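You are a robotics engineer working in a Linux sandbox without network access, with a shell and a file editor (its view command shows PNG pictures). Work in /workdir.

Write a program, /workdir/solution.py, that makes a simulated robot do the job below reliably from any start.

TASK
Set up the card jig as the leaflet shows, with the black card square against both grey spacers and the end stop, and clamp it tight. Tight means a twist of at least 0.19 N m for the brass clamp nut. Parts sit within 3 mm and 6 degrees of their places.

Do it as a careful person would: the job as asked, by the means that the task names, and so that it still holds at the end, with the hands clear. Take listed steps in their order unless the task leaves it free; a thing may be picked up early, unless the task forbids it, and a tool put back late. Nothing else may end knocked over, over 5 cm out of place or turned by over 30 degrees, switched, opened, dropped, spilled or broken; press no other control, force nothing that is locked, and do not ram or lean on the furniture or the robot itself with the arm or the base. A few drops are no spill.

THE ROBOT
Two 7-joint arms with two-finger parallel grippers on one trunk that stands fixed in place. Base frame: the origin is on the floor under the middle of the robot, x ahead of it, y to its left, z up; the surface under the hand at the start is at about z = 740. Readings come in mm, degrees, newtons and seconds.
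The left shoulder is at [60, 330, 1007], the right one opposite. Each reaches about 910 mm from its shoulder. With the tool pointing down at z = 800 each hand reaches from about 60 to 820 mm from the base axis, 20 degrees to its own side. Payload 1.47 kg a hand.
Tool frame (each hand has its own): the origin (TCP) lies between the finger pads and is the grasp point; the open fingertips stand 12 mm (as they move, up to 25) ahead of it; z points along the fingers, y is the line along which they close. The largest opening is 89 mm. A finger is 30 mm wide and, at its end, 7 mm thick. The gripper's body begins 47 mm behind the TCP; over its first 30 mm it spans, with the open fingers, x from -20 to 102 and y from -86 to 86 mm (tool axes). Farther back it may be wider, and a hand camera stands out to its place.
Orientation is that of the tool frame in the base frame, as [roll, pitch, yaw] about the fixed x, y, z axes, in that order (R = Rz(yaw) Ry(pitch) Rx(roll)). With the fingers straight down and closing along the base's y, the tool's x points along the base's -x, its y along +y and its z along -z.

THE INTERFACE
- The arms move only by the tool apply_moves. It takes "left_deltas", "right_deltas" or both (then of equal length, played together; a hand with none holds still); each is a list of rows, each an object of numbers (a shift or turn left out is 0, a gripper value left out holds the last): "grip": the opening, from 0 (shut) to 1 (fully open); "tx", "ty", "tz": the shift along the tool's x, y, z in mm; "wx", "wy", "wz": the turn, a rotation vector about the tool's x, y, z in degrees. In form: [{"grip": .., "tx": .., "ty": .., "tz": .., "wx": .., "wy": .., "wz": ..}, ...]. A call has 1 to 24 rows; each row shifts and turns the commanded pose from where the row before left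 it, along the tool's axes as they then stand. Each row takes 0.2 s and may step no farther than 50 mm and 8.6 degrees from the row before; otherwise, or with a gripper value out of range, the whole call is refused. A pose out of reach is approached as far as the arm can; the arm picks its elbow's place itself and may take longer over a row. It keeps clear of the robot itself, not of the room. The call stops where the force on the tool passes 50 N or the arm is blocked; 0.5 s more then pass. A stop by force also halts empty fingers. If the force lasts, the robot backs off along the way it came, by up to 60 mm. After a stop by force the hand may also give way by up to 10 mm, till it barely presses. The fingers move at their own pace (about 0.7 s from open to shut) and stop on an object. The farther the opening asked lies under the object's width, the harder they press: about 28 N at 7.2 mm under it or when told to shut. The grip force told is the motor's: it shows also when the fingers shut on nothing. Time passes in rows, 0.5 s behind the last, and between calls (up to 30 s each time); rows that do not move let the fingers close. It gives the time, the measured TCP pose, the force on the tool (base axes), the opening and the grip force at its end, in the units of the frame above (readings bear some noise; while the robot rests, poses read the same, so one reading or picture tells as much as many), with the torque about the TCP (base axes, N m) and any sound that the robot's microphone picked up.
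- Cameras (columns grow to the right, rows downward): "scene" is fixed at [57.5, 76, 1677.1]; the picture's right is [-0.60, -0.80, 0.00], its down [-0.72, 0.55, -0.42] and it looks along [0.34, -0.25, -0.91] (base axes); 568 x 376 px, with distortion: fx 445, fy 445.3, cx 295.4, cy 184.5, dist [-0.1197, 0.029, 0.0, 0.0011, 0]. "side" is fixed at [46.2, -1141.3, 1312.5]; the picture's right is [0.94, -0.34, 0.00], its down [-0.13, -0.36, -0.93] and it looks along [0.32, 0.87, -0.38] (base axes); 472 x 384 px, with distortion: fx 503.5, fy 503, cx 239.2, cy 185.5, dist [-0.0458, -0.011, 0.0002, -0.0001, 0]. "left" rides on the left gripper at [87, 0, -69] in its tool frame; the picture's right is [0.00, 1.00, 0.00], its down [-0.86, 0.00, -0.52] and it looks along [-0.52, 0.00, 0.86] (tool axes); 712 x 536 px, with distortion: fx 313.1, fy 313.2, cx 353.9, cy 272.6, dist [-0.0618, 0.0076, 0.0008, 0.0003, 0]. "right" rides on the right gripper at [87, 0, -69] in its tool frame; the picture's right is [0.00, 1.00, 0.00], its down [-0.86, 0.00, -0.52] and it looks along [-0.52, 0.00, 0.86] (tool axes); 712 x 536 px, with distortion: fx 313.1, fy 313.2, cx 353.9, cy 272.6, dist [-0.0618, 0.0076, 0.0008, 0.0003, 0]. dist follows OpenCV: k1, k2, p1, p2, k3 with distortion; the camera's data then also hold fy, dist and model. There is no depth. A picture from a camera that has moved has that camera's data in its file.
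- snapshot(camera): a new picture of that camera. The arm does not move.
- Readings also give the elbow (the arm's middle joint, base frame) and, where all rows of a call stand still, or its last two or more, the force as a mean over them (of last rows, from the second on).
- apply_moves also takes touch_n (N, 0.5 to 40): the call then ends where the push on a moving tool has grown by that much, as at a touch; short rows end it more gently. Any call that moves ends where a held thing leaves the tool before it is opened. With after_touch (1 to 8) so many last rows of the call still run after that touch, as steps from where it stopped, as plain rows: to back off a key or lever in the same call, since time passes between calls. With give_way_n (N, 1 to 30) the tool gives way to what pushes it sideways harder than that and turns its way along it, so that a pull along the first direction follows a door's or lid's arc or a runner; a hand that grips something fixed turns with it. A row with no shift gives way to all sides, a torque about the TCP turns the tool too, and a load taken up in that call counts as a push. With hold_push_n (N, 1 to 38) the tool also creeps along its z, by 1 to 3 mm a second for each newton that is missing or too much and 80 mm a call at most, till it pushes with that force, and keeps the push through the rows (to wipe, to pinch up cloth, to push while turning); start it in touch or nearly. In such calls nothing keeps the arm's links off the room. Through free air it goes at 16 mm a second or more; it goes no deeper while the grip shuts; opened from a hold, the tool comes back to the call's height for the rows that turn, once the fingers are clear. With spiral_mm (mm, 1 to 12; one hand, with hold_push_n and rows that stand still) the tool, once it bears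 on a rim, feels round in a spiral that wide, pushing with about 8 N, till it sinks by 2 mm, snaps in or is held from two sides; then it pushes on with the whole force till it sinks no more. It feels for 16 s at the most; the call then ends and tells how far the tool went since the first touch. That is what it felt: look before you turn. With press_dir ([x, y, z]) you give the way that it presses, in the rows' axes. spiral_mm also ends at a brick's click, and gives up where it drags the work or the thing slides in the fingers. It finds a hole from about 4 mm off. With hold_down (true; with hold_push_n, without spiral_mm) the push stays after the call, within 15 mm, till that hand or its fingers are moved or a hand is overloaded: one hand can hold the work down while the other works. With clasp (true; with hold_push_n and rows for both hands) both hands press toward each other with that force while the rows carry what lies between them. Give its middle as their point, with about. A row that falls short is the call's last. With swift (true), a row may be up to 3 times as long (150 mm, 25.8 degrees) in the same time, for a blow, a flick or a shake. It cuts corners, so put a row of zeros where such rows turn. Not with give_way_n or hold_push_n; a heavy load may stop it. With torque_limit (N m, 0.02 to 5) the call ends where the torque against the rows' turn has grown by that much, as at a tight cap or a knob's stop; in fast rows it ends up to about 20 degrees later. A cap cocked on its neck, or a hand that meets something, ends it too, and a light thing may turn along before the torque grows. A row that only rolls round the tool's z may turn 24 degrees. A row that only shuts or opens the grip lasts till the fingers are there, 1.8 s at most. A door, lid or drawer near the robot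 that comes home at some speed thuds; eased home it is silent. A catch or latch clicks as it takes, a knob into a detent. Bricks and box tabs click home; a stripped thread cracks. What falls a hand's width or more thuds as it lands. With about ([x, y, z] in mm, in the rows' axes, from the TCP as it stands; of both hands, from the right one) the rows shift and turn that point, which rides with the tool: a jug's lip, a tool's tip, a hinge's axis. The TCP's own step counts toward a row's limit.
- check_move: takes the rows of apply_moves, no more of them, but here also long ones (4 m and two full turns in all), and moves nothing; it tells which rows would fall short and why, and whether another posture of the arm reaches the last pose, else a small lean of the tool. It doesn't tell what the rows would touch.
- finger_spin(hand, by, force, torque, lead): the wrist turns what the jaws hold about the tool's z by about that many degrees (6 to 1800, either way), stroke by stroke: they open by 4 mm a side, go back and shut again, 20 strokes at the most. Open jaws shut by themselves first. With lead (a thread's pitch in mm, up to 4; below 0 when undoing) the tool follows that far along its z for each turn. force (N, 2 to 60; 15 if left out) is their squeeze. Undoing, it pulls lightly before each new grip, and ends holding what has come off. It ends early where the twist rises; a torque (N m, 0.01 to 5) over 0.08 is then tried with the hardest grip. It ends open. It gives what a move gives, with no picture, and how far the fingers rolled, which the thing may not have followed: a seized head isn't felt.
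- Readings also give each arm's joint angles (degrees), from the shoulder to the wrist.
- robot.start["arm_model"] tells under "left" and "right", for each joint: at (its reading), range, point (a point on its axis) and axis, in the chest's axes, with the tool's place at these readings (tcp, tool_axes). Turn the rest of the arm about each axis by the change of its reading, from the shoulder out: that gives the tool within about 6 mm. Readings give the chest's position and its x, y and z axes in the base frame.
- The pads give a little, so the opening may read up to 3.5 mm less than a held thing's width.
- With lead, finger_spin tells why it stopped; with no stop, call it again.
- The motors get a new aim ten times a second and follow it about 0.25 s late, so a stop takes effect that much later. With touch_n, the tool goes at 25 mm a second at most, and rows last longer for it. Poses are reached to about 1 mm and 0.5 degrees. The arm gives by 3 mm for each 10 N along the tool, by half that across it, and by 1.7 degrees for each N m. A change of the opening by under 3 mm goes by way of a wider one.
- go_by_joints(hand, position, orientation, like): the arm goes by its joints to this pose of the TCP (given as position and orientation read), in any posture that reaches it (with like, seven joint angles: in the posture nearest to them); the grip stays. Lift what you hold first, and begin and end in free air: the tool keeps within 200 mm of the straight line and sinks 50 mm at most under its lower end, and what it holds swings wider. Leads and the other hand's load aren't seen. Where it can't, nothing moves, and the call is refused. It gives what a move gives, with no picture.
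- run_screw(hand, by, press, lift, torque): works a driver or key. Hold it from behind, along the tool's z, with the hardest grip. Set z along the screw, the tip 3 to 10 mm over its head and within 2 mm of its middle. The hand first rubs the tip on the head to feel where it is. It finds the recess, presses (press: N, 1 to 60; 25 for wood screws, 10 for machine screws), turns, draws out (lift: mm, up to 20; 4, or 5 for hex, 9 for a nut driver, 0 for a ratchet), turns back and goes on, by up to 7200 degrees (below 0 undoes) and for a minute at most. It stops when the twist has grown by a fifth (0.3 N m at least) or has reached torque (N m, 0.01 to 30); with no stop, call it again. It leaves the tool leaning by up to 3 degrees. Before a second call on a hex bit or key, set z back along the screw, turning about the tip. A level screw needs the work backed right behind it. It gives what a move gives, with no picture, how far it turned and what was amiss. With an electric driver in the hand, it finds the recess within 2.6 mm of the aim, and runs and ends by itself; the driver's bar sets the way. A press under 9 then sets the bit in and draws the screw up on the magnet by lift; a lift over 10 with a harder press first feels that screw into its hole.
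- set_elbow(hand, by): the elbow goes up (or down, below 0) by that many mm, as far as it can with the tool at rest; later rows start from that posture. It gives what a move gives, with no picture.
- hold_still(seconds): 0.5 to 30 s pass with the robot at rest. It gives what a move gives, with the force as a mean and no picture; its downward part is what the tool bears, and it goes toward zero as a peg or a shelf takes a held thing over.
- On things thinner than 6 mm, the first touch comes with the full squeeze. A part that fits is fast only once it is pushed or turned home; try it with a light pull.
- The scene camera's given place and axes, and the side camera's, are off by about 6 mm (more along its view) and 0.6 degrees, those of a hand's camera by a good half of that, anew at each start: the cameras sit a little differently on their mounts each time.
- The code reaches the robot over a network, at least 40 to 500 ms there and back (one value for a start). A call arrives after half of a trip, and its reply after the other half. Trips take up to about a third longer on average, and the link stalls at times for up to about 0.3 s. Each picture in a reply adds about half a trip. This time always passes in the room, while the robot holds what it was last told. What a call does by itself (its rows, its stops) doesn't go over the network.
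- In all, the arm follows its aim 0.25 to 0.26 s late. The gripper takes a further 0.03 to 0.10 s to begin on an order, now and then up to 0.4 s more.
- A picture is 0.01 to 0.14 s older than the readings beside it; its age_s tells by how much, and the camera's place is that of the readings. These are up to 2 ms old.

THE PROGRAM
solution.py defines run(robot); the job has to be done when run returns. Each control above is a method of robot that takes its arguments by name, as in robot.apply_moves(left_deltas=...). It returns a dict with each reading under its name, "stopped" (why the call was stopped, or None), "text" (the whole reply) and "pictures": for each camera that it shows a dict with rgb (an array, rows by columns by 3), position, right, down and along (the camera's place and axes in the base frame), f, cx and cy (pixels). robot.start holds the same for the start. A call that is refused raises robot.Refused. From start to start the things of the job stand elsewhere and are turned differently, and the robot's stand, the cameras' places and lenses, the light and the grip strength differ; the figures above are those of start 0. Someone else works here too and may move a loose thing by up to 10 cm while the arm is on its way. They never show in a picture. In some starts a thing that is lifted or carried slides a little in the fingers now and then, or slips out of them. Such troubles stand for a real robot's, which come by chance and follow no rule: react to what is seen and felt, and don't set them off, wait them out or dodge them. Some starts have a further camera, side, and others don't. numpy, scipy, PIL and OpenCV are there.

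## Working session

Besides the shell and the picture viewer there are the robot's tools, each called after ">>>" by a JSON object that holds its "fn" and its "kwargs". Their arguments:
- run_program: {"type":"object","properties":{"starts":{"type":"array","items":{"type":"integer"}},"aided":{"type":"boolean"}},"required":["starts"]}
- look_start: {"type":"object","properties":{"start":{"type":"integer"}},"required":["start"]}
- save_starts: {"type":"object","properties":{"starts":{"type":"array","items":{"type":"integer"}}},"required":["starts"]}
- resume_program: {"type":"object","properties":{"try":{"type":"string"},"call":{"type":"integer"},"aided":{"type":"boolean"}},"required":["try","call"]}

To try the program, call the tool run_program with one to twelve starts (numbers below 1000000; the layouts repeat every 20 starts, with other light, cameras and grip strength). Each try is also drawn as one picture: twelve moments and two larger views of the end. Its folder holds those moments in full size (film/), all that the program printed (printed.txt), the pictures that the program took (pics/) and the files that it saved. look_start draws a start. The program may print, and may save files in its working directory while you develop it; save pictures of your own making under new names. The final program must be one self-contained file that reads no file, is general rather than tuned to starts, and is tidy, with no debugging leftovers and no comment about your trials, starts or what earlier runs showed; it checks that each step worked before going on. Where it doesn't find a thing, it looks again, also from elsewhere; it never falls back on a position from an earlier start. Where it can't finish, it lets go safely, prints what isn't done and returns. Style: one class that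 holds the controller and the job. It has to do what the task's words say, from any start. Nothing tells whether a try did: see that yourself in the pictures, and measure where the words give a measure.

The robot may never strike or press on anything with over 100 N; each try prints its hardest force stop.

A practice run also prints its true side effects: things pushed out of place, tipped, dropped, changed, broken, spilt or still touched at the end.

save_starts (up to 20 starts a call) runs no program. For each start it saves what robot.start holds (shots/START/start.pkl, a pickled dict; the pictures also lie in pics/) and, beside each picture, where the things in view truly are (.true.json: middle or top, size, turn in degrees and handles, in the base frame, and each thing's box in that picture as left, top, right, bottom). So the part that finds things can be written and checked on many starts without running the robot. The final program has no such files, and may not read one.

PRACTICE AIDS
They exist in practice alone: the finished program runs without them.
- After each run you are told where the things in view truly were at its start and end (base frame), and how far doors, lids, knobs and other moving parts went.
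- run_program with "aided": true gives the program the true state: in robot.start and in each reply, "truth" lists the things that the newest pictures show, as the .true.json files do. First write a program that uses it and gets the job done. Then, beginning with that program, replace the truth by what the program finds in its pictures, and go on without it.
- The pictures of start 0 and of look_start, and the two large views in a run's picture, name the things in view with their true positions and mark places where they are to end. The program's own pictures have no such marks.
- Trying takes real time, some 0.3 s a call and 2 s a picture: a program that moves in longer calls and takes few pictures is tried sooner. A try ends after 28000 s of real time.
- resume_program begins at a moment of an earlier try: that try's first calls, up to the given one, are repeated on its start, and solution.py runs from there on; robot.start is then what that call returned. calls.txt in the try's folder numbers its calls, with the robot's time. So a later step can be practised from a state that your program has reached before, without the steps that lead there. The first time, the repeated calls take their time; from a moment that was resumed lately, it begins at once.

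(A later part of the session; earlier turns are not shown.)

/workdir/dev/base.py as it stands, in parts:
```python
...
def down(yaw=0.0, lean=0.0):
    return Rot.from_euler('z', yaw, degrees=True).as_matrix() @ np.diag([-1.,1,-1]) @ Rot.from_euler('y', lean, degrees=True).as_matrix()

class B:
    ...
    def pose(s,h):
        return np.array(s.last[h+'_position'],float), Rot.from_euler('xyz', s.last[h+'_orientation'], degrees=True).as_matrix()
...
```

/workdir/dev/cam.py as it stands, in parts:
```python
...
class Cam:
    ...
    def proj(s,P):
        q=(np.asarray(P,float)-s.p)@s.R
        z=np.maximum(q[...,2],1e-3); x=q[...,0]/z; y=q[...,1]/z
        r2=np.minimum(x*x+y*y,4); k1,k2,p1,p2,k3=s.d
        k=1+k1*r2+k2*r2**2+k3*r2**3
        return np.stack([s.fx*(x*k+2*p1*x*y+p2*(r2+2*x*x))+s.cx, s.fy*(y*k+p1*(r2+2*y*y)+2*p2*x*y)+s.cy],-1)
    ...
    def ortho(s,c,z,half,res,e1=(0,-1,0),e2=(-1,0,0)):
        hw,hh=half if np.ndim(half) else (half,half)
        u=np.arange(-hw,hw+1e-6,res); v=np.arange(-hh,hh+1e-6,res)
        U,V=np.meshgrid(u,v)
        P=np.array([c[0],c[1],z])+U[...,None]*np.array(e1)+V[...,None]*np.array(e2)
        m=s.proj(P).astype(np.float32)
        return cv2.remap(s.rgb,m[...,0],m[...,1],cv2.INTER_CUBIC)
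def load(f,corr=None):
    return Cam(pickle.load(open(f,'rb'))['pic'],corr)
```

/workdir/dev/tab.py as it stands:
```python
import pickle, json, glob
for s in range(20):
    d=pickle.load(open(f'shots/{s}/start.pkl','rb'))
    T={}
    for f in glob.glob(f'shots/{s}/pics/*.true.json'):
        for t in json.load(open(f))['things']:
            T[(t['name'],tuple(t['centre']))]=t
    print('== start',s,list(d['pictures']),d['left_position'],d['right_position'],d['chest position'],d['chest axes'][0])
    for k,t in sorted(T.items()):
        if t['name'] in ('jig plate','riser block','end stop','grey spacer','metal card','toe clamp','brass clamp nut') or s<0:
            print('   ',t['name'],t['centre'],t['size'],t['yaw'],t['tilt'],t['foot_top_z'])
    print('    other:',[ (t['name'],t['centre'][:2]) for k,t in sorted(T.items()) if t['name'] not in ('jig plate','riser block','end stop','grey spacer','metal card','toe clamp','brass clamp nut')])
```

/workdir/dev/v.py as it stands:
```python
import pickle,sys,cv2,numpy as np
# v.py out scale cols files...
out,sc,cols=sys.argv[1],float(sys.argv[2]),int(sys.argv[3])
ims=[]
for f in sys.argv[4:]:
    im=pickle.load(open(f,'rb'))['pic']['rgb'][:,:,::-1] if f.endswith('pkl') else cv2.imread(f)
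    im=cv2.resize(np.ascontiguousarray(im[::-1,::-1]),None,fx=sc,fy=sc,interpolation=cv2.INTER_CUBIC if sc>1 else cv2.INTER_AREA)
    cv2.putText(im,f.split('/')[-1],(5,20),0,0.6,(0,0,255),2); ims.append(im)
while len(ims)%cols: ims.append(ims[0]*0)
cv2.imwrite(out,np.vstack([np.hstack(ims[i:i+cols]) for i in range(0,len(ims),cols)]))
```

```bash
cd /workdir; cat $(ls -d runs/* | tail -1)/printed.txt | cut -c1-400
```

```text
[440, -150, 850] meas-cmd [-1.1  2.7  1.2] [-0.1  0.2  0. ] cam-cmd [ 87.3   1.4 -71. ] [-3.095e+01 -3.000e-02  9.022e+01] cam-meas [ 86.44  -1.42 -69.5 ] 1.9 [104.3, 5.1, -78.7, 136.6, 7.3, 42.9, -159.7]
[440, -150, 850] meas-cmd [-0.9  1.8  1. ] [ 0.   0.1 -0.1] cam-cmd [ 87.4   1.5 -70.9] [-3.098e+01  2.000e-02  9.021e+01] cam-meas [ 86.62  -0.45 -69.75] 2.8 [104.4, 4.9, -78.9, 136.7, 7.2, 42.7, -159.7]
[440, -150, 850] meas-cmd [-0.9  1.8  1. ] [-0.1  0.1 -0.1] cam-cmd [ 87.4   1.5 -70.9] [-3.099e+01  1.000e-02  9.021e+01] cam-meas [ 86.62  -0.57 -69.75] 3.7 [104.4, 5.0, -78.9, 136.7, 7.2, 42.7, -159.7]
[ 439.1 -148.2  851. ]
[441, -150, 850] meas-cmd [-0.5  2.3 -0.1] [-0.1  0.1 -0.1] cam-cmd [ 87.2   1.3 -70.1] [-3.100e+01  1.000e-02  9.019e+01] cam-meas [ 86.82  -1.27 -70.05] 7.1 [103.0, 6.2, -77.6, 136.4, 8.9, 42.8, -161.1]
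[442, -150, 850] meas-cmd [-0.2  1.3  1. ] [ 0.   0.1 -0.1] cam-cmd [ 87.1   0.4 -71. ] [-3.098e+01  2.000e-02  9.017e+01] cam-meas [ 87.02  -1.05 -69.85] 8.0 [102.9, 6.1, -77.7, 136.2, 8.8, 42.9, -161.2]
[443, -150, 850] meas-cmd [ 0.3  1.4 -0.2] [-0.1  0.1 -0.1] cam-cmd [ 86.7   0.6 -70. ] [-30.99   0.    90.21] cam-meas [ 87.12  -1.07 -70.05] 8.9 [101.6, 7.2, -76.5, 135.9, 10.3, 43.0, -162.3]
[440, -150, 850] meas-cmd [-0.4  0.7 -0.2] [-0.1  0.1  0. ] cam-cmd [ 87.1  -0.2 -69.7] [-30.99  -0.    90.16] cam-meas [ 86.82  -1.02 -69.75] 10.0 [99.3, 3.9, -73.9, 136.8, 5.5, 42.4, -158.6]
[440, -150, 830] meas-cmd [-0.9 -0.8 -0.1] [-0.1  0.2 -0.1] cam-cmd [ 87.4  -1.4 -70. ] [-3.091e+01 -3.000e-02  9.020e+01] cam-meas [ 86.74  -0.87 -69.8 ] 10.9 [95.6, 10.6, -70.1, 137.5, 15.6, 40.2, -166.2]
[440, -150, 810] meas-cmd [-0.3  0.5 -0.2] [-0.1  0.2 -0.1] cam-cmd [ 87.1  -0.1 -70.1] [-3.095e+01 -2.000e-02  9.022e+01] cam-meas [ 87.04  -0.87 -70.  ] 11.8 [89.7, 14.9, -63.6, 137.7, 22.0, 37.8, -170.7]
[440, -150, 850] meas-cmd [-0.4  1.4  1.8] [0. 0. 0.] cam-cmd [ 87.1   0.4 -71.8] [-3.107e+01  8.000e-02  9.016e+01] cam-meas [ 86.7  -1.  -70. ] 12.6 [93.9, 2.2, -68.4, 136.8, 3.0, 42.5, -156.7]
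[440, -100, 850] meas-cmd [ 0.9 -0.6  2.3] [-0.2  0.1 -0.1] cam-cmd [ 85.9  -1.  -72.7] [-3.099e+01 -6.000e-02  9.022e+01] cam-meas [ 86.92  -0.8  -70.25] 13.8 [92.2, 10.4, -61.8, 131.3, 13.0, 44.7, -158.5]
[440, -150, 850] meas-cmd [ 0.2 -0.1 -0.1] [-0.   0.1 -0. ] cam-cmd [ 86.6  -1.  -69.8] [-3.099e+01  9.000e-02  9.018e+01] cam-meas [ 86.92  -0.9  -69.75] 14.9 [91.1, 2.6, -65.9, 136.8, 3.7, 42.3, -157.5]
[440, -150, 850] meas-cmd [-0.3 -0.4 -0.1] [-0.    0.14  0.  ] cam-cmd [ 85.84  -1.27 -69.9 ] [-3.094e+01 -6.000e-02  9.011e+01] cam-meas [ 86.04  -0.9  -69.85] 16.8 [97.8, 3.2, -72.6, 136.9, 4.7, 42.3, -113.3]
[440, -150, 850] meas-cmd [ 0.2 -0.3 -0.1] [ 0.1  0.1 -0.2] cam-cmd [ 85.4   0.4 -69.8] [-30.97  -0.12  90.23] cam-meas [ 85.82  -0.22 -69.75] 18.6 [103.8, 5.3, -78.7, 136.8, 8.0, 42.5, -70.6]
[440, -150, 850] meas-cmd [-0.3 -0.2 -0.4] [ 0.14 -0.   -0.1 ] cam-cmd [ 85.49   0.49 -69.5 ] [-30.96  -0.22  90.13] cam-meas [ 85.97   0.29 -69.75] 20.5 [110.2, 12.6, -85.4, 136.5, 18.5, 43.9, -33.5]
[440, -150, 850] meas-cmd [ 0.6 -0.2  0.3] [0.2 0.  0.1] cam-cmd [ 86.4  -1.3 -70.3] [-31.06   0.22  90.06] cam-meas [ 87.   -0.7 -70. ] 24.6 [89.6, 2.4, -64.4, 136.8, 3.4, 42.2, -157.4]
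[440, -150, 850] meas-cmd [-1.   0.1 -0.6] [0.14 0.   0.3 ] cam-cmd [ 88.39  -0.28 -69.  ] [-31.2    0.15  89.92] cam-meas [ 87.63  -0.48 -69.75] 26.8 [118.9, -23.9, -92.0, 135.5, -32.7, 48.4, -175.5]
[440, -150, 850] meas-cmd [ 0.2 -0.8 -0.1] [ 1.00e-01 -1.00e-02 -1.61e+01] cam-cmd [ 85.1  24.3 -69.7] [-3.1300e+01 -2.0000e-02  1.0626e+02] cam-meas [ 87.67   0.16 -69.95] 28.5 [131.1, -104.2, -69.8, 129.6, -88.5, 114.4, -175.4]
[440, -150, 850] meas-cmd [ 0.5 -0.6  1.5] [ -0.13  -0.18 -16.4 ] cam-cmd [ 82.9  22.8 -71.2] [-3.1330e+01 -7.0000e-02  1.0646e+02] cam-meas [ 86.37  -1.22 -70.  ] 31.6 [128.0, -93.6, -74.1, 129.6, -82.8, 104.7, -85.7]
every row is in reach
every row is in reach
{'stopped': None, 'text': 'right hand would fall short: row 1 (row 1: joint 1 at its end (1 is at the shoulder); short by 291.0 mm and 0.0 degrees; no clear posture reaches the last pose from here)', 'right hand would fall short': 'row 1 (row 1: joint 1 at its end (1 is at the shoulder); short by 291.0 mm and 0.0 degrees; no clear posture reaches the last pose from here)', 'pictures': {}}
None
```

```bash
cd /workdir/dev; cat > t2.py <<'E'
from cam import *
R='../runs/002_start0/'
c=load(R+'pl1.pkl'); a=cv2.resize(c.rgb[::-1,::-1][0:400,130:560],None,fx=2.4,fy=2.4,interpolation=cv2.INTER_CUBIC)
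a=(255*(a/255.)**0.55).astype(np.uint8)
c=load(R+'pl9.pkl'); b=cv2.resize(c.rgb[::-1,::-1][0:400,220:500],None,fx=2.4,fy=2.4,interpolation=cv2.INTER_CUBIC)
cv2.imwrite('a.png',np.hstack([a,b])[:,:,::-1])
# fingers across starts
import pickle
L=[]
for s in range(10):
    d=pickle.load(open(f'../shots/{s}/start.pkl','rb'))
    for h in ('left','right'):
        p=d['pictures'][h]; c=Cam(p)
        T=Rot.from_euler('xyz',d[h+'_orientation'],degrees=True).as_matrix()
        print(s,h,p['rgb'].shape,p['f'],p['cx'],p['cy'],p['dist'],np.round(T.T@(c.p-d[h+'_position']),2),np.round(Rot.from_matrix(T.T@c.R).as_euler('xyz',degrees=True),2),d[h+'_width'])
E
python t2.py
```

```text
0 left (536, 712, 3) 313.1 353.9 272.6 [-0.0618  0.0076  0.0008  0.0003  0.    ] [ 86.4   0.2 -69.6] [-3.110e+01  6.000e-02  9.013e+01] 88.8
0 right (536, 712, 3) 313.1 353.9 272.6 [-0.0618  0.0076  0.0008  0.0003  0.    ] [ 87.3  -1.  -69.6] [-3.115e+01  5.000e-02  9.017e+01] 88.8
1 left (536, 712, 3) 313.1 353.9 272.6 [-0.0618  0.0076  0.0008  0.0003  0.    ] [ 86.9  -0.1 -69.3] [-3.117e+01 -3.000e-02  9.004e+01] 88.8
1 right (536, 712, 3) 313.1 353.9 272.6 [-0.0618  0.0076  0.0008  0.0003  0.    ] [ 86.48   0.65 -69.65] [-3.112e+01 -6.000e-02  9.000e+01] 88.8
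2 left (536, 712, 3) 313.1 353.9 272.6 [-0.0618  0.0076  0.0008  0.0003  0.    ] [ 86.7   0.4 -69.6] [-3.120e+01  1.000e-02  8.997e+01] 88.9
2 right (536, 712, 3) 313.1 353.9 272.6 [-0.0618  0.0076  0.0008  0.0003  0.    ] [ 85.8  -0.3 -69.8] [-3.118e+01  2.000e-02  8.996e+01] 88.7
3 left (536, 712, 3) 313.1 353.9 272.6 [-0.0618  0.0076  0.0008  0.0003  0.    ] [ 86.68  -0.4  -69.55] [-3.114e+01  4.000e-02  8.993e+01] 88.8
3 right (536, 712, 3) 313.1 353.9 272.6 [-0.0618  0.0076  0.0008  0.0003  0.    ] [ 87.4   0.6 -69.9] [-3.112e+01  2.000e-02  8.999e+01] 88.7
4 left (536, 712, 3) 313.1 353.9 272.6 [-0.0618  0.0076  0.0008  0.0003  0.    ] [ 88.4   0.1 -67.1] [-3.110e+01 -8.000e-02  8.993e+01] 88.7
4 right (536, 712, 3) 313.1 353.9 272.6 [-0.0618  0.0076  0.0008  0.0003  0.    ] [ 86.   -0.6 -69.8] [-31.11  -0.12  89.93] 88.6
5 left (536, 712, 3) 313.1 353.9 272.6 [-0.0618  0.0076  0.0008  0.0003  0.    ] [ 86.9  -0.2 -69.6] [-3.115e+01 -6.000e-02  9.008e+01] 88.4
5 right (536, 712, 3) 313.1 353.9 272.6 [-0.0618  0.0076  0.0008  0.0003  0.    ] [ 86.8   0.9 -69.7] [-3.119e+01 -4.000e-02  9.010e+01] 88.8
6 left (536, 712, 3) 313.1 353.9 272.6 [-0.0618  0.0076  0.0008  0.0003  0.    ] [ 86.7  -0.5 -69.6] [-3.110e+01  3.000e-02  8.997e+01] 88.7
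6 right (536, 712, 3) 313.1 353.9 272.6 [-0.0618  0.0076  0.0008  0.0003  0.    ] [ 87.3   0.2 -69.8] [-3.109e+01  2.000e-02  9.000e+01] 88.8
7 left (536, 712, 3) 313.1 353.9 272.6 [-0.0618  0.0076  0.0008  0.0003  0.    ] [ 87.   -0.1 -69.5] [-3.123e+01 -6.000e-02  8.995e+01] 89.0
7 right (536, 712, 3) 313.1 353.9 272.6 [-0.0618  0.0076  0.0008  0.0003  0.    ] [ 86.9   0.8 -69.5] [-3.120e+01 -6.000e-02  8.998e+01] 88.7
8 left (536, 712, 3) 313.1 353.9 272.6 [-0.0618  0.0076  0.0008  0.0003  0.    ] [ 86.7   0.1 -69.5] [-3.121e+01 -1.000e-02  8.999e+01] 88.9
8 right (536, 712, 3) 313.1 353.9 272.6 [-0.0618  0.0076  0.0008  0.0003  0.    ] [ 86.7   0.7 -69.8] [-3.123e+01 -1.000e-02  8.998e+01] 89.0
9 left (536, 712, 3) 313.1 353.9 272.6 [-0.0618  0.0076  0.0008  0.0003  0.    ] [ 86.5   0.4 -69.5] [-3.118e+01 -6.000e-02  8.994e+01] 88.7
9 right (536, 712, 3) 313.1 353.9 272.6 [-0.0618  0.0076  0.0008  0.0003  0.    ] [ 86.8  -0.7 -69.4] [-31.21  -0.11  89.95] 88.8
```

View /workdir/dev/a.png

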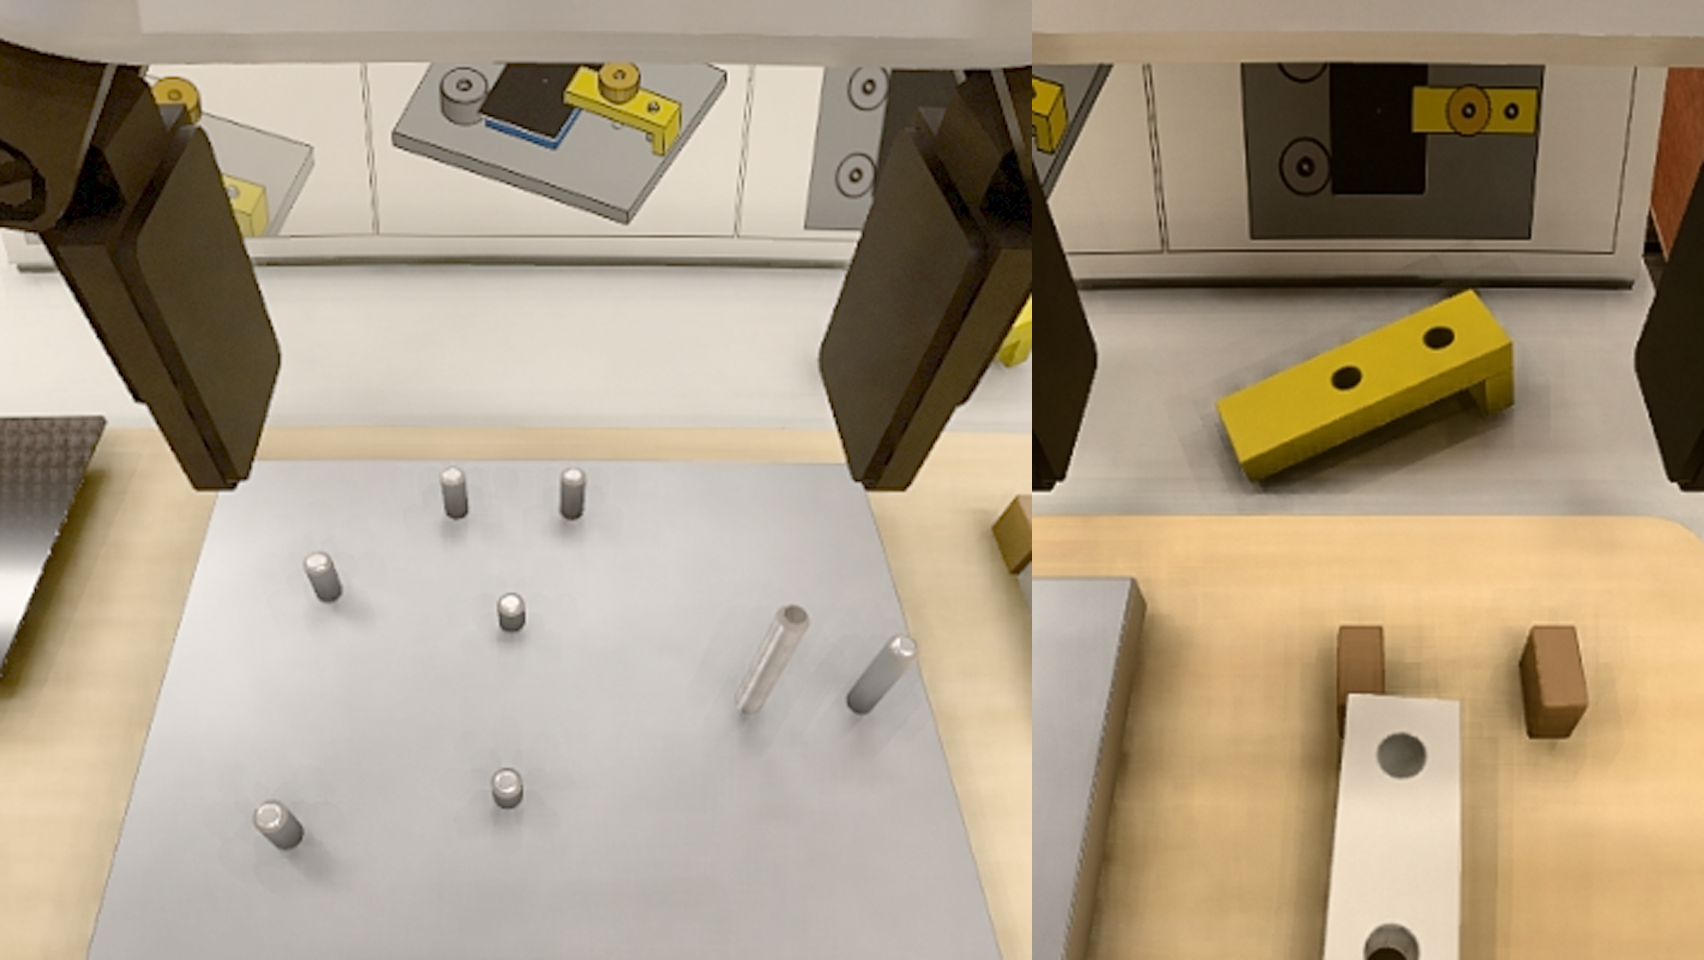

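```bash
cd /workdir/dev; cat > edge.py <<'E'
from cam import *
from scipy.optimize import least_squares
def line(a,b,n=12,m=0.08):
    a,b=np.array(a,float),np.array(b,float); t=np.linspace(m,1-m,n)[:,None]
    return a+t*(b-a), np.tile((b-a)/np.linalg.norm(b-a),(n,1))
def circ(c,r,n=16,a0=0,a1=2*np.pi):
    a=a0+(np.arange(n)+.5)*(a1-a0)/n
    return np.array(c)+r*np.c_[np.cos(a),np.sin(a),0*a], np.c_[-np.sin(a),np.cos(a),0*a]
def cat(L): return np.vstack([l[0] for l in L]),np.vstack([l[1] for l in L])
def search(cam,P,T,rng):
    if not hasattr(cam,'im'): cam.im=cv2.GaussianBlur(cam.rgb.astype(np.float32),(0,0),0.6)
    u=cam.proj(P); t=cam.proj(P+T*0.1)-u; t/=np.linalg.norm(t,axis=1,keepdims=True)+1e-9; n=np.c_[-t[:,1],t[:,0]]
    s=np.arange(-rng-1,rng+1.01,0.25)
    pr=0
    for k in (-1,0,1):
        m=(u[:,None]+s[None,:,None]*n[:,None]+k*t[:,None]).astype(np.float32)
        pr=pr+cv2.remap(cam.im,m[...,0],m[...,1],cv2.INTER_CUBIC)/3
    g=pr[:,4:]-pr[:,:-4]; s=s[2:-2]
    ch=g-g.mean(-1,keepdims=True); g=np.linalg.norm(g+1.0*ch,axis=-1)
    pk=np.zeros(g.shape,bool); pk[:,1:-1]=(g[:,1:-1]>=g[:,2:])&(g[:,1:-1]>g[:,:-2])
    sc=g*pk*np.exp(-0.5*(s/rng)**2); i=np.clip(sc.argmax(1),1,len(s)-2); r=np.arange(len(u))
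    a,b,c=g[r,i-1],g[r,i],g[r,i+1]; d=s[i]+0.25*np.clip(0.5*(a-c)/np.minimum(a-2*b+c,-1e-6),-1,1)
    H,W=cam.rgb.shape[:2]
    ok=(sc.max(1)>6)&(u[:,0]>8)&(u[:,0]<W-8)&(u[:,1]>8)&(u[:,1]<490)&(pr.max(-1).min(1)>getattr(cam,'dark',0))
    return u+d[:,None]*n,n,ok
def fit(model,x0,ranges,prior=None,verbose=True):
    # model(x)-> list of (cam,P,T)
    x=np.array(x0,float)
    for rng in ranges:
        obs=[search(c,P,T,rng) for c,P,T in model(x)]
        def res(y):
            r=[(((c.proj(P)-q)*n).sum(1))[ok] for (c,P,T),(q,n,ok) in zip(model(y),obs)]
            if prior is not None: r.append(prior(y))
            return np.concatenate(r)
        o=least_squares(res,x,loss='cauchy',f_scale=max(0.25,rng/8)); x=o.x
    r=res(x)
    if verbose: print('n',len(r),'med',np.median(np.abs(r)).round(3),'rms<1',np.sqrt(np.mean(r[np.abs(r)<1]**2)).round(3),'in',np.mean(np.abs(r)<1).round(2))
    return x
def rz(a): return Rot.from_euler('z',a,degrees=True).as_matrix()
def recam(c,corr):
    import copy
    d=copy.copy(c); d.p=c.p+c.R@corr[:3]; d.R=c.R@Rot.from_rotvec(corr[3:6],degrees=True).as_matrix(); return d
E
cat > t3.py <<'E'
from edge import *
np.set_printoptions(suppress=True,precision=2,linewidth=150)
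R='../runs/002_start0/'
names=['leaf1','leaf2','leaf3']+[f'pl{i}' for i in range(9)]
pk=[pickle.load(open(R+n+'.pkl','rb')) for n in names]
for mode in ('cam','read'):
  cams=[Cam(d['pic']) for d in pk]
  if mode=='read':
    for c,d in zip(cams,pk):
        T=Rot.from_euler('xyz',d['read']['right_orientation'],degrees=True).as_matrix()
        c.p=d['read']['right_position']+T@[86.8,0,-69.6]; c.R=T@Rot.from_euler('xyz',[-31.15,0,90],degrees=True).as_matrix()
  for c in cams: c.dark=60; search(c,np.zeros((1,3)),np.ones((1,3)),1)
  def model(x):
    a,b=x[10]/2,x[11]/2; out=[]
    Rp=rz(x[9])
    for c0 in cams:
        c=recam(c0,x[:6]); q=Rp.T@(c0.p-[422.5,-151,758]); L=[]
        if q[0]<66: L.append(line([a,-b,0],[a,b,0],30))
        if q[0]>-66: L.append(line([-a,-b,0],[-a,b,0],30))
        if q[1]<81: L.append(line([-a,b,0],[a,b,0],30))
        if q[1]>-81: L.append(line([-a,-b,0],[a,-b,0],30))
        P,T=cat(L); out.append((c,P@Rp.T+x[6:9],T@Rp.T))
    return out
  x=fit(model,[0]*6+[422.5,-151,758,0,134,164],[6,4,2,1.5]); print(mode,x)
  if mode=='cam': np.save('corr0.npy',x)
E
python t3.py
```

```text
n 1100 med 0.215 rms<1 0.333 in 0.95
cam [   1.64   -0.09   -2.8    -0.14   -0.36   -0.14  422.16 -151.24  761.05    0.02  133.4   163.33]
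n 1115 med 0.199 rms<1 0.358 in 0.97
read [   1.31   -0.5    -2.     -0.19   -0.26    0.1   422.6  -150.44  760.2    -0.03  133.1   163.39]
```

```bash
cd /workdir/dev; cat >> t3.py <<'E'
  if mode=='cam':
    for nm,(c,P,T) in zip(names,model(x)):
        q,n,ok=search(c,P,T,1.5); r=((c.proj(P)-q)*n).sum(1)
        print(nm,[ (np.round(np.median(r[i:i+30][ok[i:i+30]]),2).item(),np.round(np.std(r[i:i+30][ok[i:i+30]]),2).item()) if ok[i:i+30].sum()>5 else None for i in range(0,len(r),30)])
    ims=[]
    for k,pt in [(4,(355.5,-233,758)),(4,(355.5,-69,758)),(11,(489,-233,758)),(9,(489,-69,758)),(7,(355.5,-69,758)),(5,(355.5,-233,758))]:
        c=recam(cams[k],x[:6]); u=c.proj(np.array(pt)+[0,0,3]).round().astype(int)
        im=cv2.copyMakeBorder(c.rgb,40,40,40,40,0)[u[1]+10:u[1]+70,u[0]+10:u[0]+70]
        ims.append(cv2.resize(im,None,fx=7,fy=7,interpolation=cv2.INTER_NEAREST)[::-1,::-1,::-1])
    cv2.imwrite('a.png',np.vstack([np.hstack(ims[:3]),np.hstack(ims[3:])]))
E
python t3.py
```

```text
n 1100 med 0.215 rms<1 0.333 in 0.95
cam [   1.64   -0.09   -2.8    -0.14   -0.36   -0.14  422.16 -151.24  761.05    0.02  133.4   163.33]
leaf1 [(-0.18, 0.06), (-0.06, 0.2), (-0.03, 0.28), (0.21, 0.17)]
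leaf2 [(0.08, 0.12), (-0.06, 0.11), (-0.27, 0.11), (-0.23, 0.47)]
leaf3 [(-0.06, 0.22), (0.35, 0.52), (0.35, 0.36), (-0.04, 0.17)]
pl0 [(0.58, 0.15), (0.28, 0.18), (-0.39, 0.62), (0.14, 0.25)]
pl1 [(0.76, 0.11), (-1.1, 0.64), (-0.3, 0.73)]
pl2 [(0.05, 0.09), (-0.21, 0.25), (-0.04, 0.26), (0.02, 0.06)]
pl3 [(0.28, 0.24), (0.17, 0.28), (0.06, 0.35), (-0.3, 0.09)]
pl4 [(-0.11, 0.27), (-0.24, 0.1), (0.07, 0.4)]
pl5 [(-0.41, 0.42), None, (-0.0, 0.27), (-1.01, 0.44)]
pl6 [(-0.12, 0.14), (0.03, 0.12), None]
pl7 [(0.06, 0.07), (0.01, 0.08), (0.1, 0.17), None]
pl8 [(-0.39, 0.2), (0.13, 0.06), None]
n 1115 med 0.199 rms<1 0.358 in 0.97
read [   1.31   -0.5    -2.     -0.19   -0.26    0.1   422.6  -150.44  760.2    -0.03  133.1   163.39]
```

View /workdir/dev/a.png

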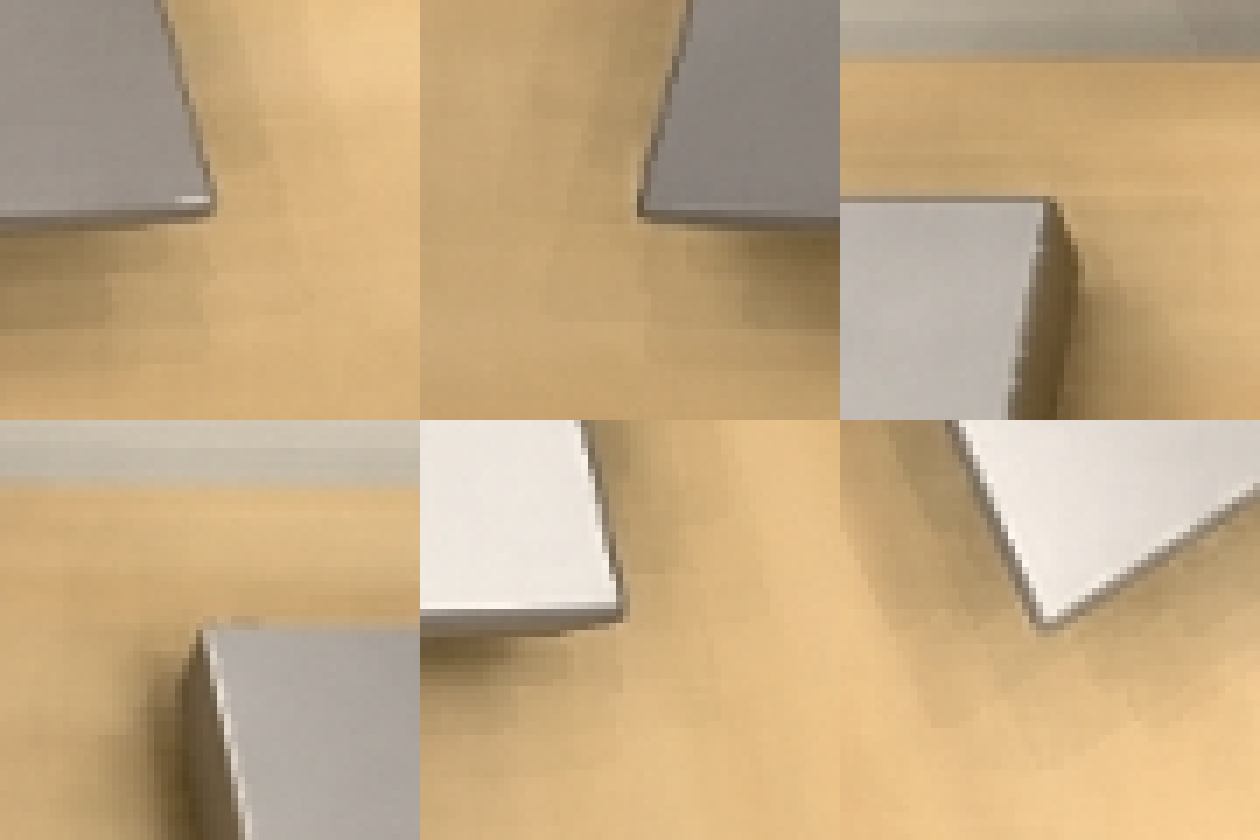

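```bash
cd /workdir/dev; cat > t3.py <<'E'
from edge import *
np.set_printoptions(suppress=True,precision=2,linewidth=150)
R='../runs/002_start0/'
names=['leaf1','leaf2','leaf3']+[f'pl{i}' for i in range(9)]
pk=[pickle.load(open(R+n+'.pkl','rb')) for n in names]
for mode in ('cam','read'):
  cams=[Cam(d['pic']) for d in pk]
  if mode=='read':
    for c,d in zip(cams,pk):
        T=Rot.from_euler('xyz',d['read']['right_orientation'],degrees=True).as_matrix()
        c.p=d['read']['right_position']+T@[86.8,0,-69.6]; c.R=T@Rot.from_euler('xyz',[-31.15,0,90],degrees=True).as_matrix()
  for c in cams:
    im=cv2.GaussianBlur(c.rgb.astype(np.float32),(0,0),0.6)
    o=c.ortho((422.5,-151),758,(60,50),2).reshape(-1,3).astype(float); o=o[o.min(1)>70]; k=np.median(o[:,0]/o[:,2])
    ch=im[...,0]-k*im[...,2]
    ch[im.max(-1)<60]=-999
    c.im=np.dstack([ch]*3); c.dark=-100
  def model(x):
    a,b=x[10]/2,x[11]/2; out=[]
    Rp=rz(x[9])
    for c0 in cams:
        c=recam(c0,x[:6]); q=Rp.T@(c0.p-[422.5,-151,758]); L=[]
        if q[0]<66: L.append(line([a,-b,0],[a,b,0],30))
        if q[0]>-66: L.append(line([-a,-b,0],[-a,b,0],30))
        if q[1]<81: L.append(line([-a,b,0],[a,b,0],30))
        if q[1]>-81: L.append(line([-a,-b,0],[a,-b,0],30))
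        P,T=cat(L); out.append((c,P@Rp.T+x[6:9],T@Rp.T))
    return out
  x=fit(model,[0]*6+[422.5,-151,758,0,134,164],[6,4,2,1.5]); print(mode,x)
  if mode=='cam': 
    np.save('corr0.npy',x)
    for nm,(c,P,T) in zip(names,model(x)):
        q,n,ok=search(c,P,T,1.5); r=((c.proj(P)-q)*n).sum(1)
        print(nm,[ (np.round(np.median(r[i:i+30][ok[i:i+30]]),2).item(),np.round(np.std(r[i:i+30][ok[i:i+30]]),2).item()) if ok[i:i+30].sum()>5 else None for i in range(0,len(r),30)])
E
python t3.py
```

```text
n 1110 med 0.177 rms<1 0.321 in 0.99
cam [   1.67   -0.45   -2.99   -0.23   -0.34   -0.21  422.24 -151.36  760.73    0.04  134.24  164.28]
leaf1 [(-0.09, 0.12), (-0.06, 0.09), (0.19, 0.1), (0.26, 0.08)]
leaf2 [(-0.08, 0.12), (-0.03, 0.06), (0.05, 0.13), (-0.09, 0.38)]
leaf3 [(0.06, 0.12), (-0.02, 0.14), (-0.03, 0.12), (0.24, 0.12)]
pl0 [(0.59, 0.09), (0.53, 0.22), (-0.11, 0.11), (0.09, 0.09)]
pl1 [(0.68, 0.07), (-0.77, 0.11), (-0.17, 0.19)]
pl2 [(-0.01, 0.1), (0.38, 0.2), (0.1, 0.24), (-0.05, 0.24)]
pl3 [(0.38, 0.13), (0.0, 0.41), (0.1, 0.3), (-0.09, 0.31)]
pl4 [(-0.03, 0.11), (-0.11, 0.15), (0.1, 0.22)]
pl5 [(-0.21, 0.07), None, (0.16, 0.28), (-0.96, 0.33)]
pl6 [(0.25, 0.16), (-0.39, 0.32), None]
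pl7 [(-0.19, 0.09), (0.02, 0.14), (0.0, 0.16), None]
pl8 [(-0.14, 0.12), (-0.26, 0.22), None]
n 1112 med 0.163 rms<1 0.268 in 0.97
read [   1.13   -0.67   -2.36   -0.22   -0.23    0.02  422.54 -150.54  759.67   -0.01  134.25  164.49]
```

```bash
cd /workdir/dev; sed -e 's/c=recam(c0,x\[:6\]); q=/c=recam(c0,x[:6]); c.fx*=1+x[12]\/100; c.fy*=1+x[12]\/100; c.cx+=x[13]; c.cy+=x[14]; c.d=c.d+[x[15]\/100,0,0,0,0]; q=/' -e 's/0,134,164\]/0,134,164,0,0,0,0]/' -e "s/np.save.*/pass/" t3.py > t4.py; python t4.py
```

```text
n 1111 med 0.153 rms<1 0.319 in 0.99
cam [   1.76   -0.28   -2.88   -0.3    -0.24   -0.2   422.21 -151.37  760.86    0.02  134.23  164.25   -0.12    0.8     0.58   -0.04]
leaf1 [(-0.06, 0.12), (0.0, 0.11), (0.11, 0.11), (0.1, 0.08)]
leaf2 [(-0.07, 0.12), (-0.08, 0.08), (-0.06, 0.13), (-0.14, 0.32)]
leaf3 [(0.01, 0.12), (0.02, 0.18), (0.06, 0.13), (0.09, 0.12)]
pl0 [(0.63, 0.09), (0.3, 0.32), (-0.14, 0.11), (0.08, 0.14)]
pl1 [(0.69, 0.06), (-0.7, 0.11), (-0.11, 0.11)]
pl2 [(-0.05, 0.09), (0.34, 0.19), (0.09, 0.24), (0.1, 0.29)]
pl3 [(0.36, 0.14), (-0.06, 0.46), (0.16, 0.25), (-0.11, 0.34)]
pl4 [(-0.02, 0.12), (-0.14, 0.2), (0.11, 0.22)]
pl5 [(-0.14, 0.07), None, (0.12, 0.29), (-0.84, 0.4)]
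pl6 [(0.33, 0.16), (-0.82, 0.37), None]
pl7 [(-0.09, 0.08), (-0.04, 0.22), (0.05, 0.19), None]
pl8 [(-0.19, 0.11), (-0.22, 0.34), None]
n 1113 med 0.14 rms<1 0.261 in 0.99
read [   1.05   -0.9    -1.91    0.15   -0.4     0.02  422.57 -150.57  759.52   -0.01  134.48  164.66   -0.21   -1.19   -2.47    0.19]
```

```bash
cd /workdir/dev; cat > t5.py <<'E'
exec(open('t3.py').read().split("for mode in")[0])
x0=np.load('corr0.npy')
cams=[recam(Cam(d['pic']),x0[:6]) for d in pk]
O=x0[6:9].copy(); O[2]+=0.5
def sil(c,ctr,r,z0,z1,n=8):
    v=c.p[:2]-ctr[:2]; D=np.linalg.norm(v); a=np.arctan2(v[1],v[0]); b=np.arccos(min(r/D,1)); L=[]
    for s in (-1,1):
        q=ctr[:2]+r*np.array([np.cos(a+s*b),np.sin(a+s*b)]); L.append(line([*q,z0],[*q,z1],n,0.1))
    return L,a
pins={'es1':(49.8,21.3,14),'es2':(49.8,-6.7,14),'sp1':(25.8,49.3,13),'sp2':(-30.2,49.3,13),'r1':(17.8,7.3,8),'r2':(-22.2,7.3,8),'stud':(-2.2,-42.7,33),'guide':(-2.2,-66.7,20)}
res={}
for nm,(px,py,h) in pins.items():
    def model(x):
        out=[]
        for c in cams[3:]:
            ctr=O+[x[0],x[1],0]
            L,a=sil(c,ctr,x[2],O[2],O[2]+x[3]-1.5)
            L.append(circ(ctr,x[2],6,a-1.2,a+1.2))
            L.append(circ(ctr+[0,0,x[3]],x[4],6,a+np.pi-0.8,a+np.pi+0.8))
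            out.append((c,*cat(L)))
        return out
    x=fit(model,[px,py,3,h,2],[5,4,3,2,1.5],prior=lambda y:[(y[4]-2.2)*3],verbose=False); print(nm,x); res[nm]=x
ims=[]
for k in (4,5,6,8):
    c=cams[k]; im=cv2.resize(c.rgb,None,fx=3,fy=3,interpolation=cv2.INTER_CUBIC)
    U=[]
    for nm,x in res.items():
        ctr=O+[x[0],x[1],0]
        for P in (circ(ctr,x[2],12)[0],circ(ctr+[0,0,x[3]],x[4],12)[0]):
            for u in c.proj(P): cv2.circle(im,tuple(((u+.5)*3-.5).round().astype(int)),1,(255,0,0),-1); U.append(u)
    m=(np.mean(U,0)*3).astype(int); im=cv2.copyMakeBorder(im,500,500,500,500,0)[m[1]+500-280:m[1]+500+280,m[0]+500-430:m[0]+500+430]
    ims.append(im[::-1,::-1,::-1])
cv2.imwrite('a.png',np.vstack([np.hstack(ims[:2]),np.hstack(ims[2:])]))
def box(l,w,z): return [line([-l/2,-w/2,z],[l/2,-w/2,z]),line([-l/2,w/2,z],[l/2,w/2,z]),line([-l/2,-w/2,z],[-l/2,w/2,z],6),line([l/2,-w/2,z],[l/2,w/2,z],6)]
def part(name,idx,x0,holes,rg=[6,4,3,2,1.5]):
    def model(x):
        Rm=Rot.from_euler('yz',[x[4],x[3]],degrees=True).as_matrix()
        P,T=cat(box(x[5],x[6],0)+[circ([x[8+i],0,0],x[7]) for i in range(holes)])
        return [(cams[k],P@Rm.T+x[:3],T@Rm.T) for k in idx]
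    print(name,fit(model,x0,rg))
part('riser',[1,2,9,10],[359,-3,761,2,0,72,48,3.7,-20,20],2)
part('stop',[1,2,3,4,6,7,11],[437,-280,769,-4,0,48,18,3.7,-14,14],2)
part('clamp',[0,1,2,6,8,11],[553,-277,756,-69,-12,69,22,3.7,-2,22],2,[8,6,4,3,2,1.5])
part('card',[1,2,3,4,9,10],[463,-5,761,0,0,86,54,1],0)
E
python t5.py
```

```text
es1 [49.75 21.44  2.94 13.28  1.01]
es2 [49.72 -6.54  2.94 13.5   0.86]
sp1 [25.51 49.24  3.06 11.09  2.15]
sp2 [-30.56  49.28   3.08  10.6    2.32]
r1 [17.51  7.42  2.98  8.35  1.23]
r2 [-22.5    7.51   3.01   7.52   1.92]
stud [ -2.52 -42.59   2.98  33.52   2.43]
guide [ -2.63 -66.63   2.94  17.67   4.21]
n 239 med 0.141 rms<1 0.208 in 0.99
riser [358.7   -3.85 760.72   2.19   0.21  71.82  47.82   3.52 -20.08  19.87]
n 476 med 0.224 rms<1 0.335 in 0.98
stop [ 436.68 -280.79  769.05   -4.26    0.09   47.78   17.77    3.47  -13.95   13.99]
n 385 med 0.195 rms<1 0.37 in 0.92
clamp [ 552.05 -275.25  756.31  -68.67  -12.21   68.47   21.94    3.49   -3.36   20.53]
n 216 med 0.168 rms<1 0.309 in 0.99
card [462.58  -5.73 761.3    0.02  -0.06  85.92  53.95   1.  ]
```

View /workdir/dev/a.png

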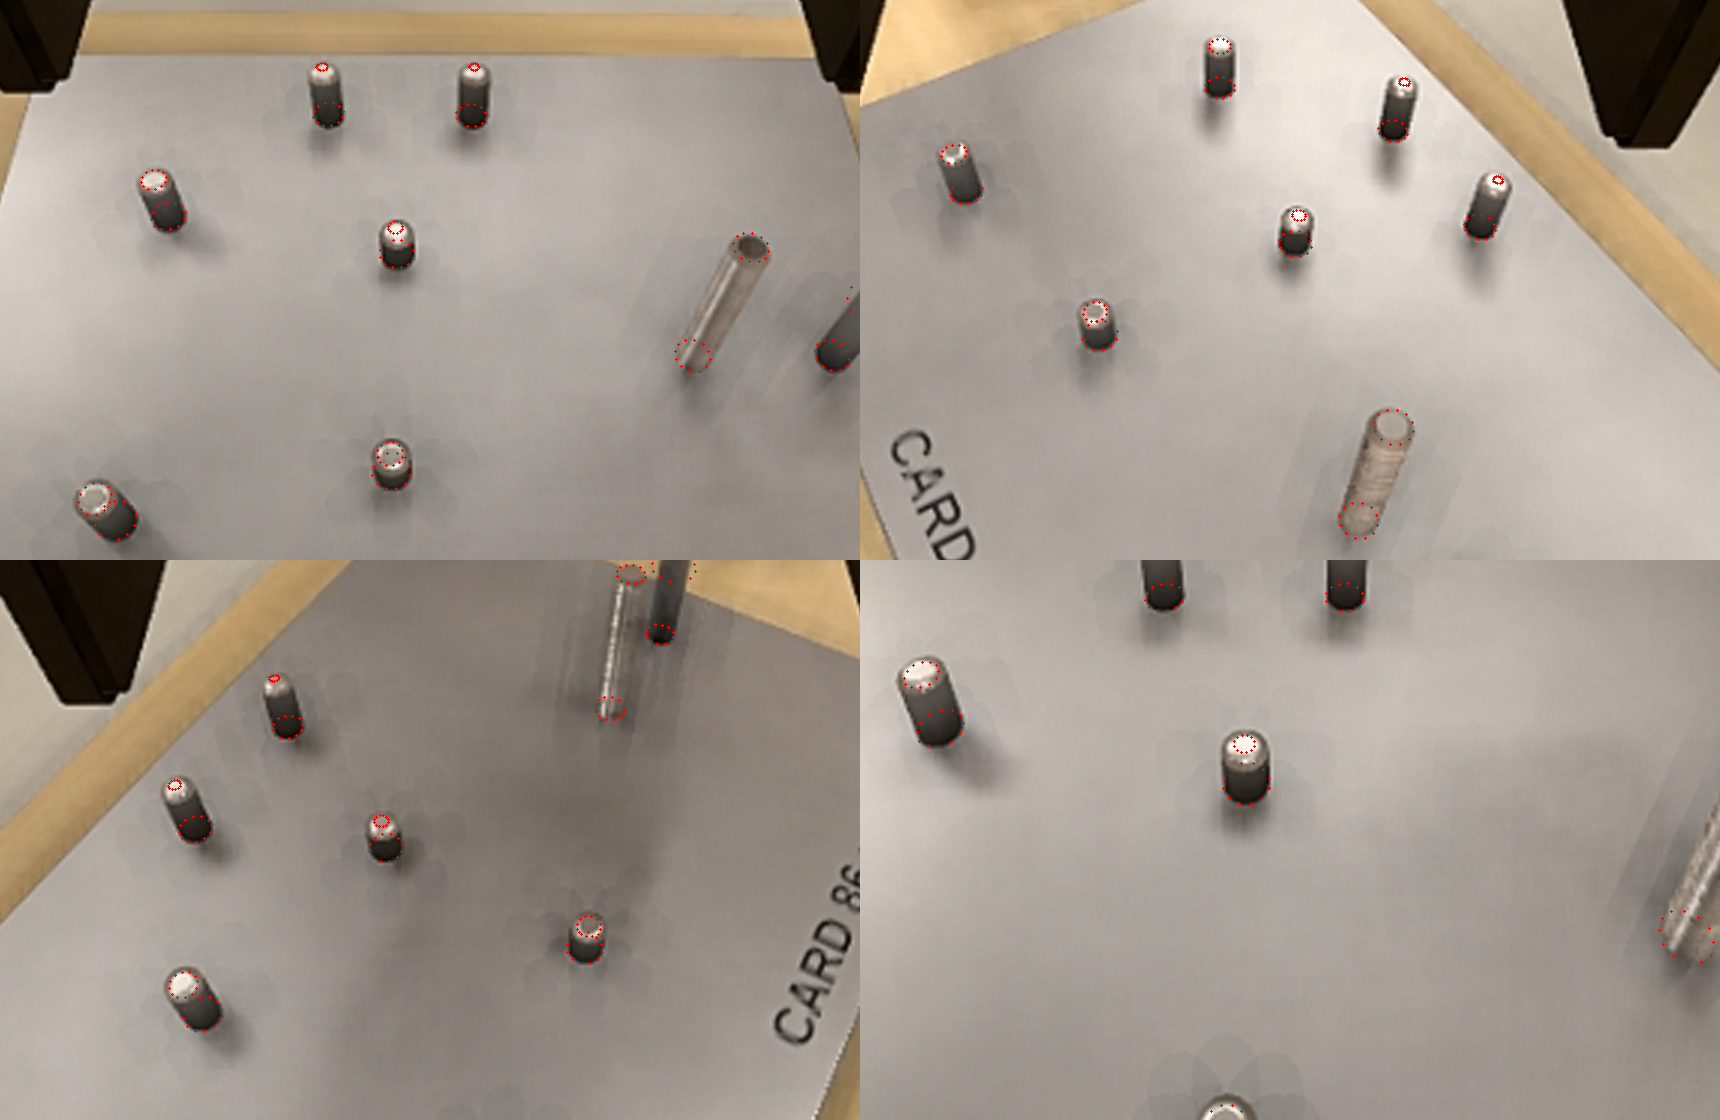

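```bash
cd /workdir
cat dev/base.py > solution.py; cat >> solution.py <<'E'
class C(B):
    def __init__(s,r):
        super().__init__(r); s.cmd={h:s.pose(h) for h in ('left','right')}; s.T={}; s.see(r.start); s.log=[]
    def see(s,r):
        for t in r.get('truth',[]):
            k=t['name']
            if k=='grey spacer': k+=str(int(t['centre'][1])//20)
            if k=='metal card' and t['centre'][2]<750: continue
            s.T[k]=t
    def mv(s,h,p,yaw,lean=0,grip=None):
        rows=s.rows(h,p,down(yaw,lean),grip,frm=s.cmd[h])
        for i in range(0,len(rows),24):
            s.last=s.r.apply_moves(**{h+'_deltas':rows[i:i+24]})
        s.cmd[h]=(np.array(p,float),down(yaw,lean))
        q,Q=s.pose(h); e=np.degrees(Rot.from_matrix(Q@s.cmd[h][1].T).magnitude())
        if np.linalg.norm(q-p)>4 or e>1.5 or s.last['stopped']:
            print('short',h,np.round(p),yaw,lean,q,round(e,1),s.last['stopped'],s.last[h+'_joint angles']); s.cmd[h]=(q,Q)
    def pic(s,h,name):
        s.last=s.r.hold_still(seconds=0.5)
        r=s.r.snapshot(camera=h); s.see(r); pic=r['pictures'][h]
        s.log.append(dict(name=name,hand=h,pic=pic,truth=r.get('truth'),read={k:v for k,v in s.last.items() if k not in('pictures','truth','text')}))
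    def view(s,h,t,height,yaw,lean,ahead,name):
        R=down(yaw,lean); f=np.array([np.cos(np.radians(yaw)),np.sin(np.radians(yaw)),0])
        c=np.array([t[0],t[1],750+height])-f*ahead
        s.mv(h,c-R@[86.8,0,-69.6],yaw,lean); s.pic(h,name)
def run(robot):
    b=C(robot)
    card=b.T['metal card']['centre']; P=np.array([round((card[0]-13)/50)*50-27.5,round((card[1]+5)/50)*50-151])
    for h,sg in (('right',-1),('left',1)):
        o='left' if h=='right' else 'right'
        b.mv(o,[330,P[1]+(430 if o=='left' else -350),1060],-sg*15)
        b.view(h,P+[25,-30 if h=='right' else 250],310,sg*10,15,10,'wide')
        b.view(h,P,190,sg*10,15,10,'cal0')
        b.view(h,P,160,sg*10,-10,60,'cal1')
        b.view(h,P,160,sg*90,0,55,'cal2')
        b.view(h,P,200,sg*150,25,-20,'cal3')
        b.view(h,P,200,sg*75,20,0,'cal4')
        for k,t in list(b.T.items()):
            if (h=='right' and k in('end stop','toe clamp','brass clamp nut')) or (h=='left' and (k in('riser block','metal card') or k.startswith('grey sp'))):
                c=t['centre']
                b.view(h,c,190,sg*15,15,10,'top '+k)
                b.mv(h,[c[0],c[1],c[2]+65],sg*35); b.pic(h,'hover '+k)
                b.mv(h,[c[0]-30,c[1],900],sg*25)
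        b.mv(h,[b.cmd[h][0][0]-30,b.cmd[h][0][1],1000],sg*15)
    pickle.dump(dict(P=P,log=b.log,T=b.T),open('data.pkl','wb'))
E
```

```text
(no output)
```

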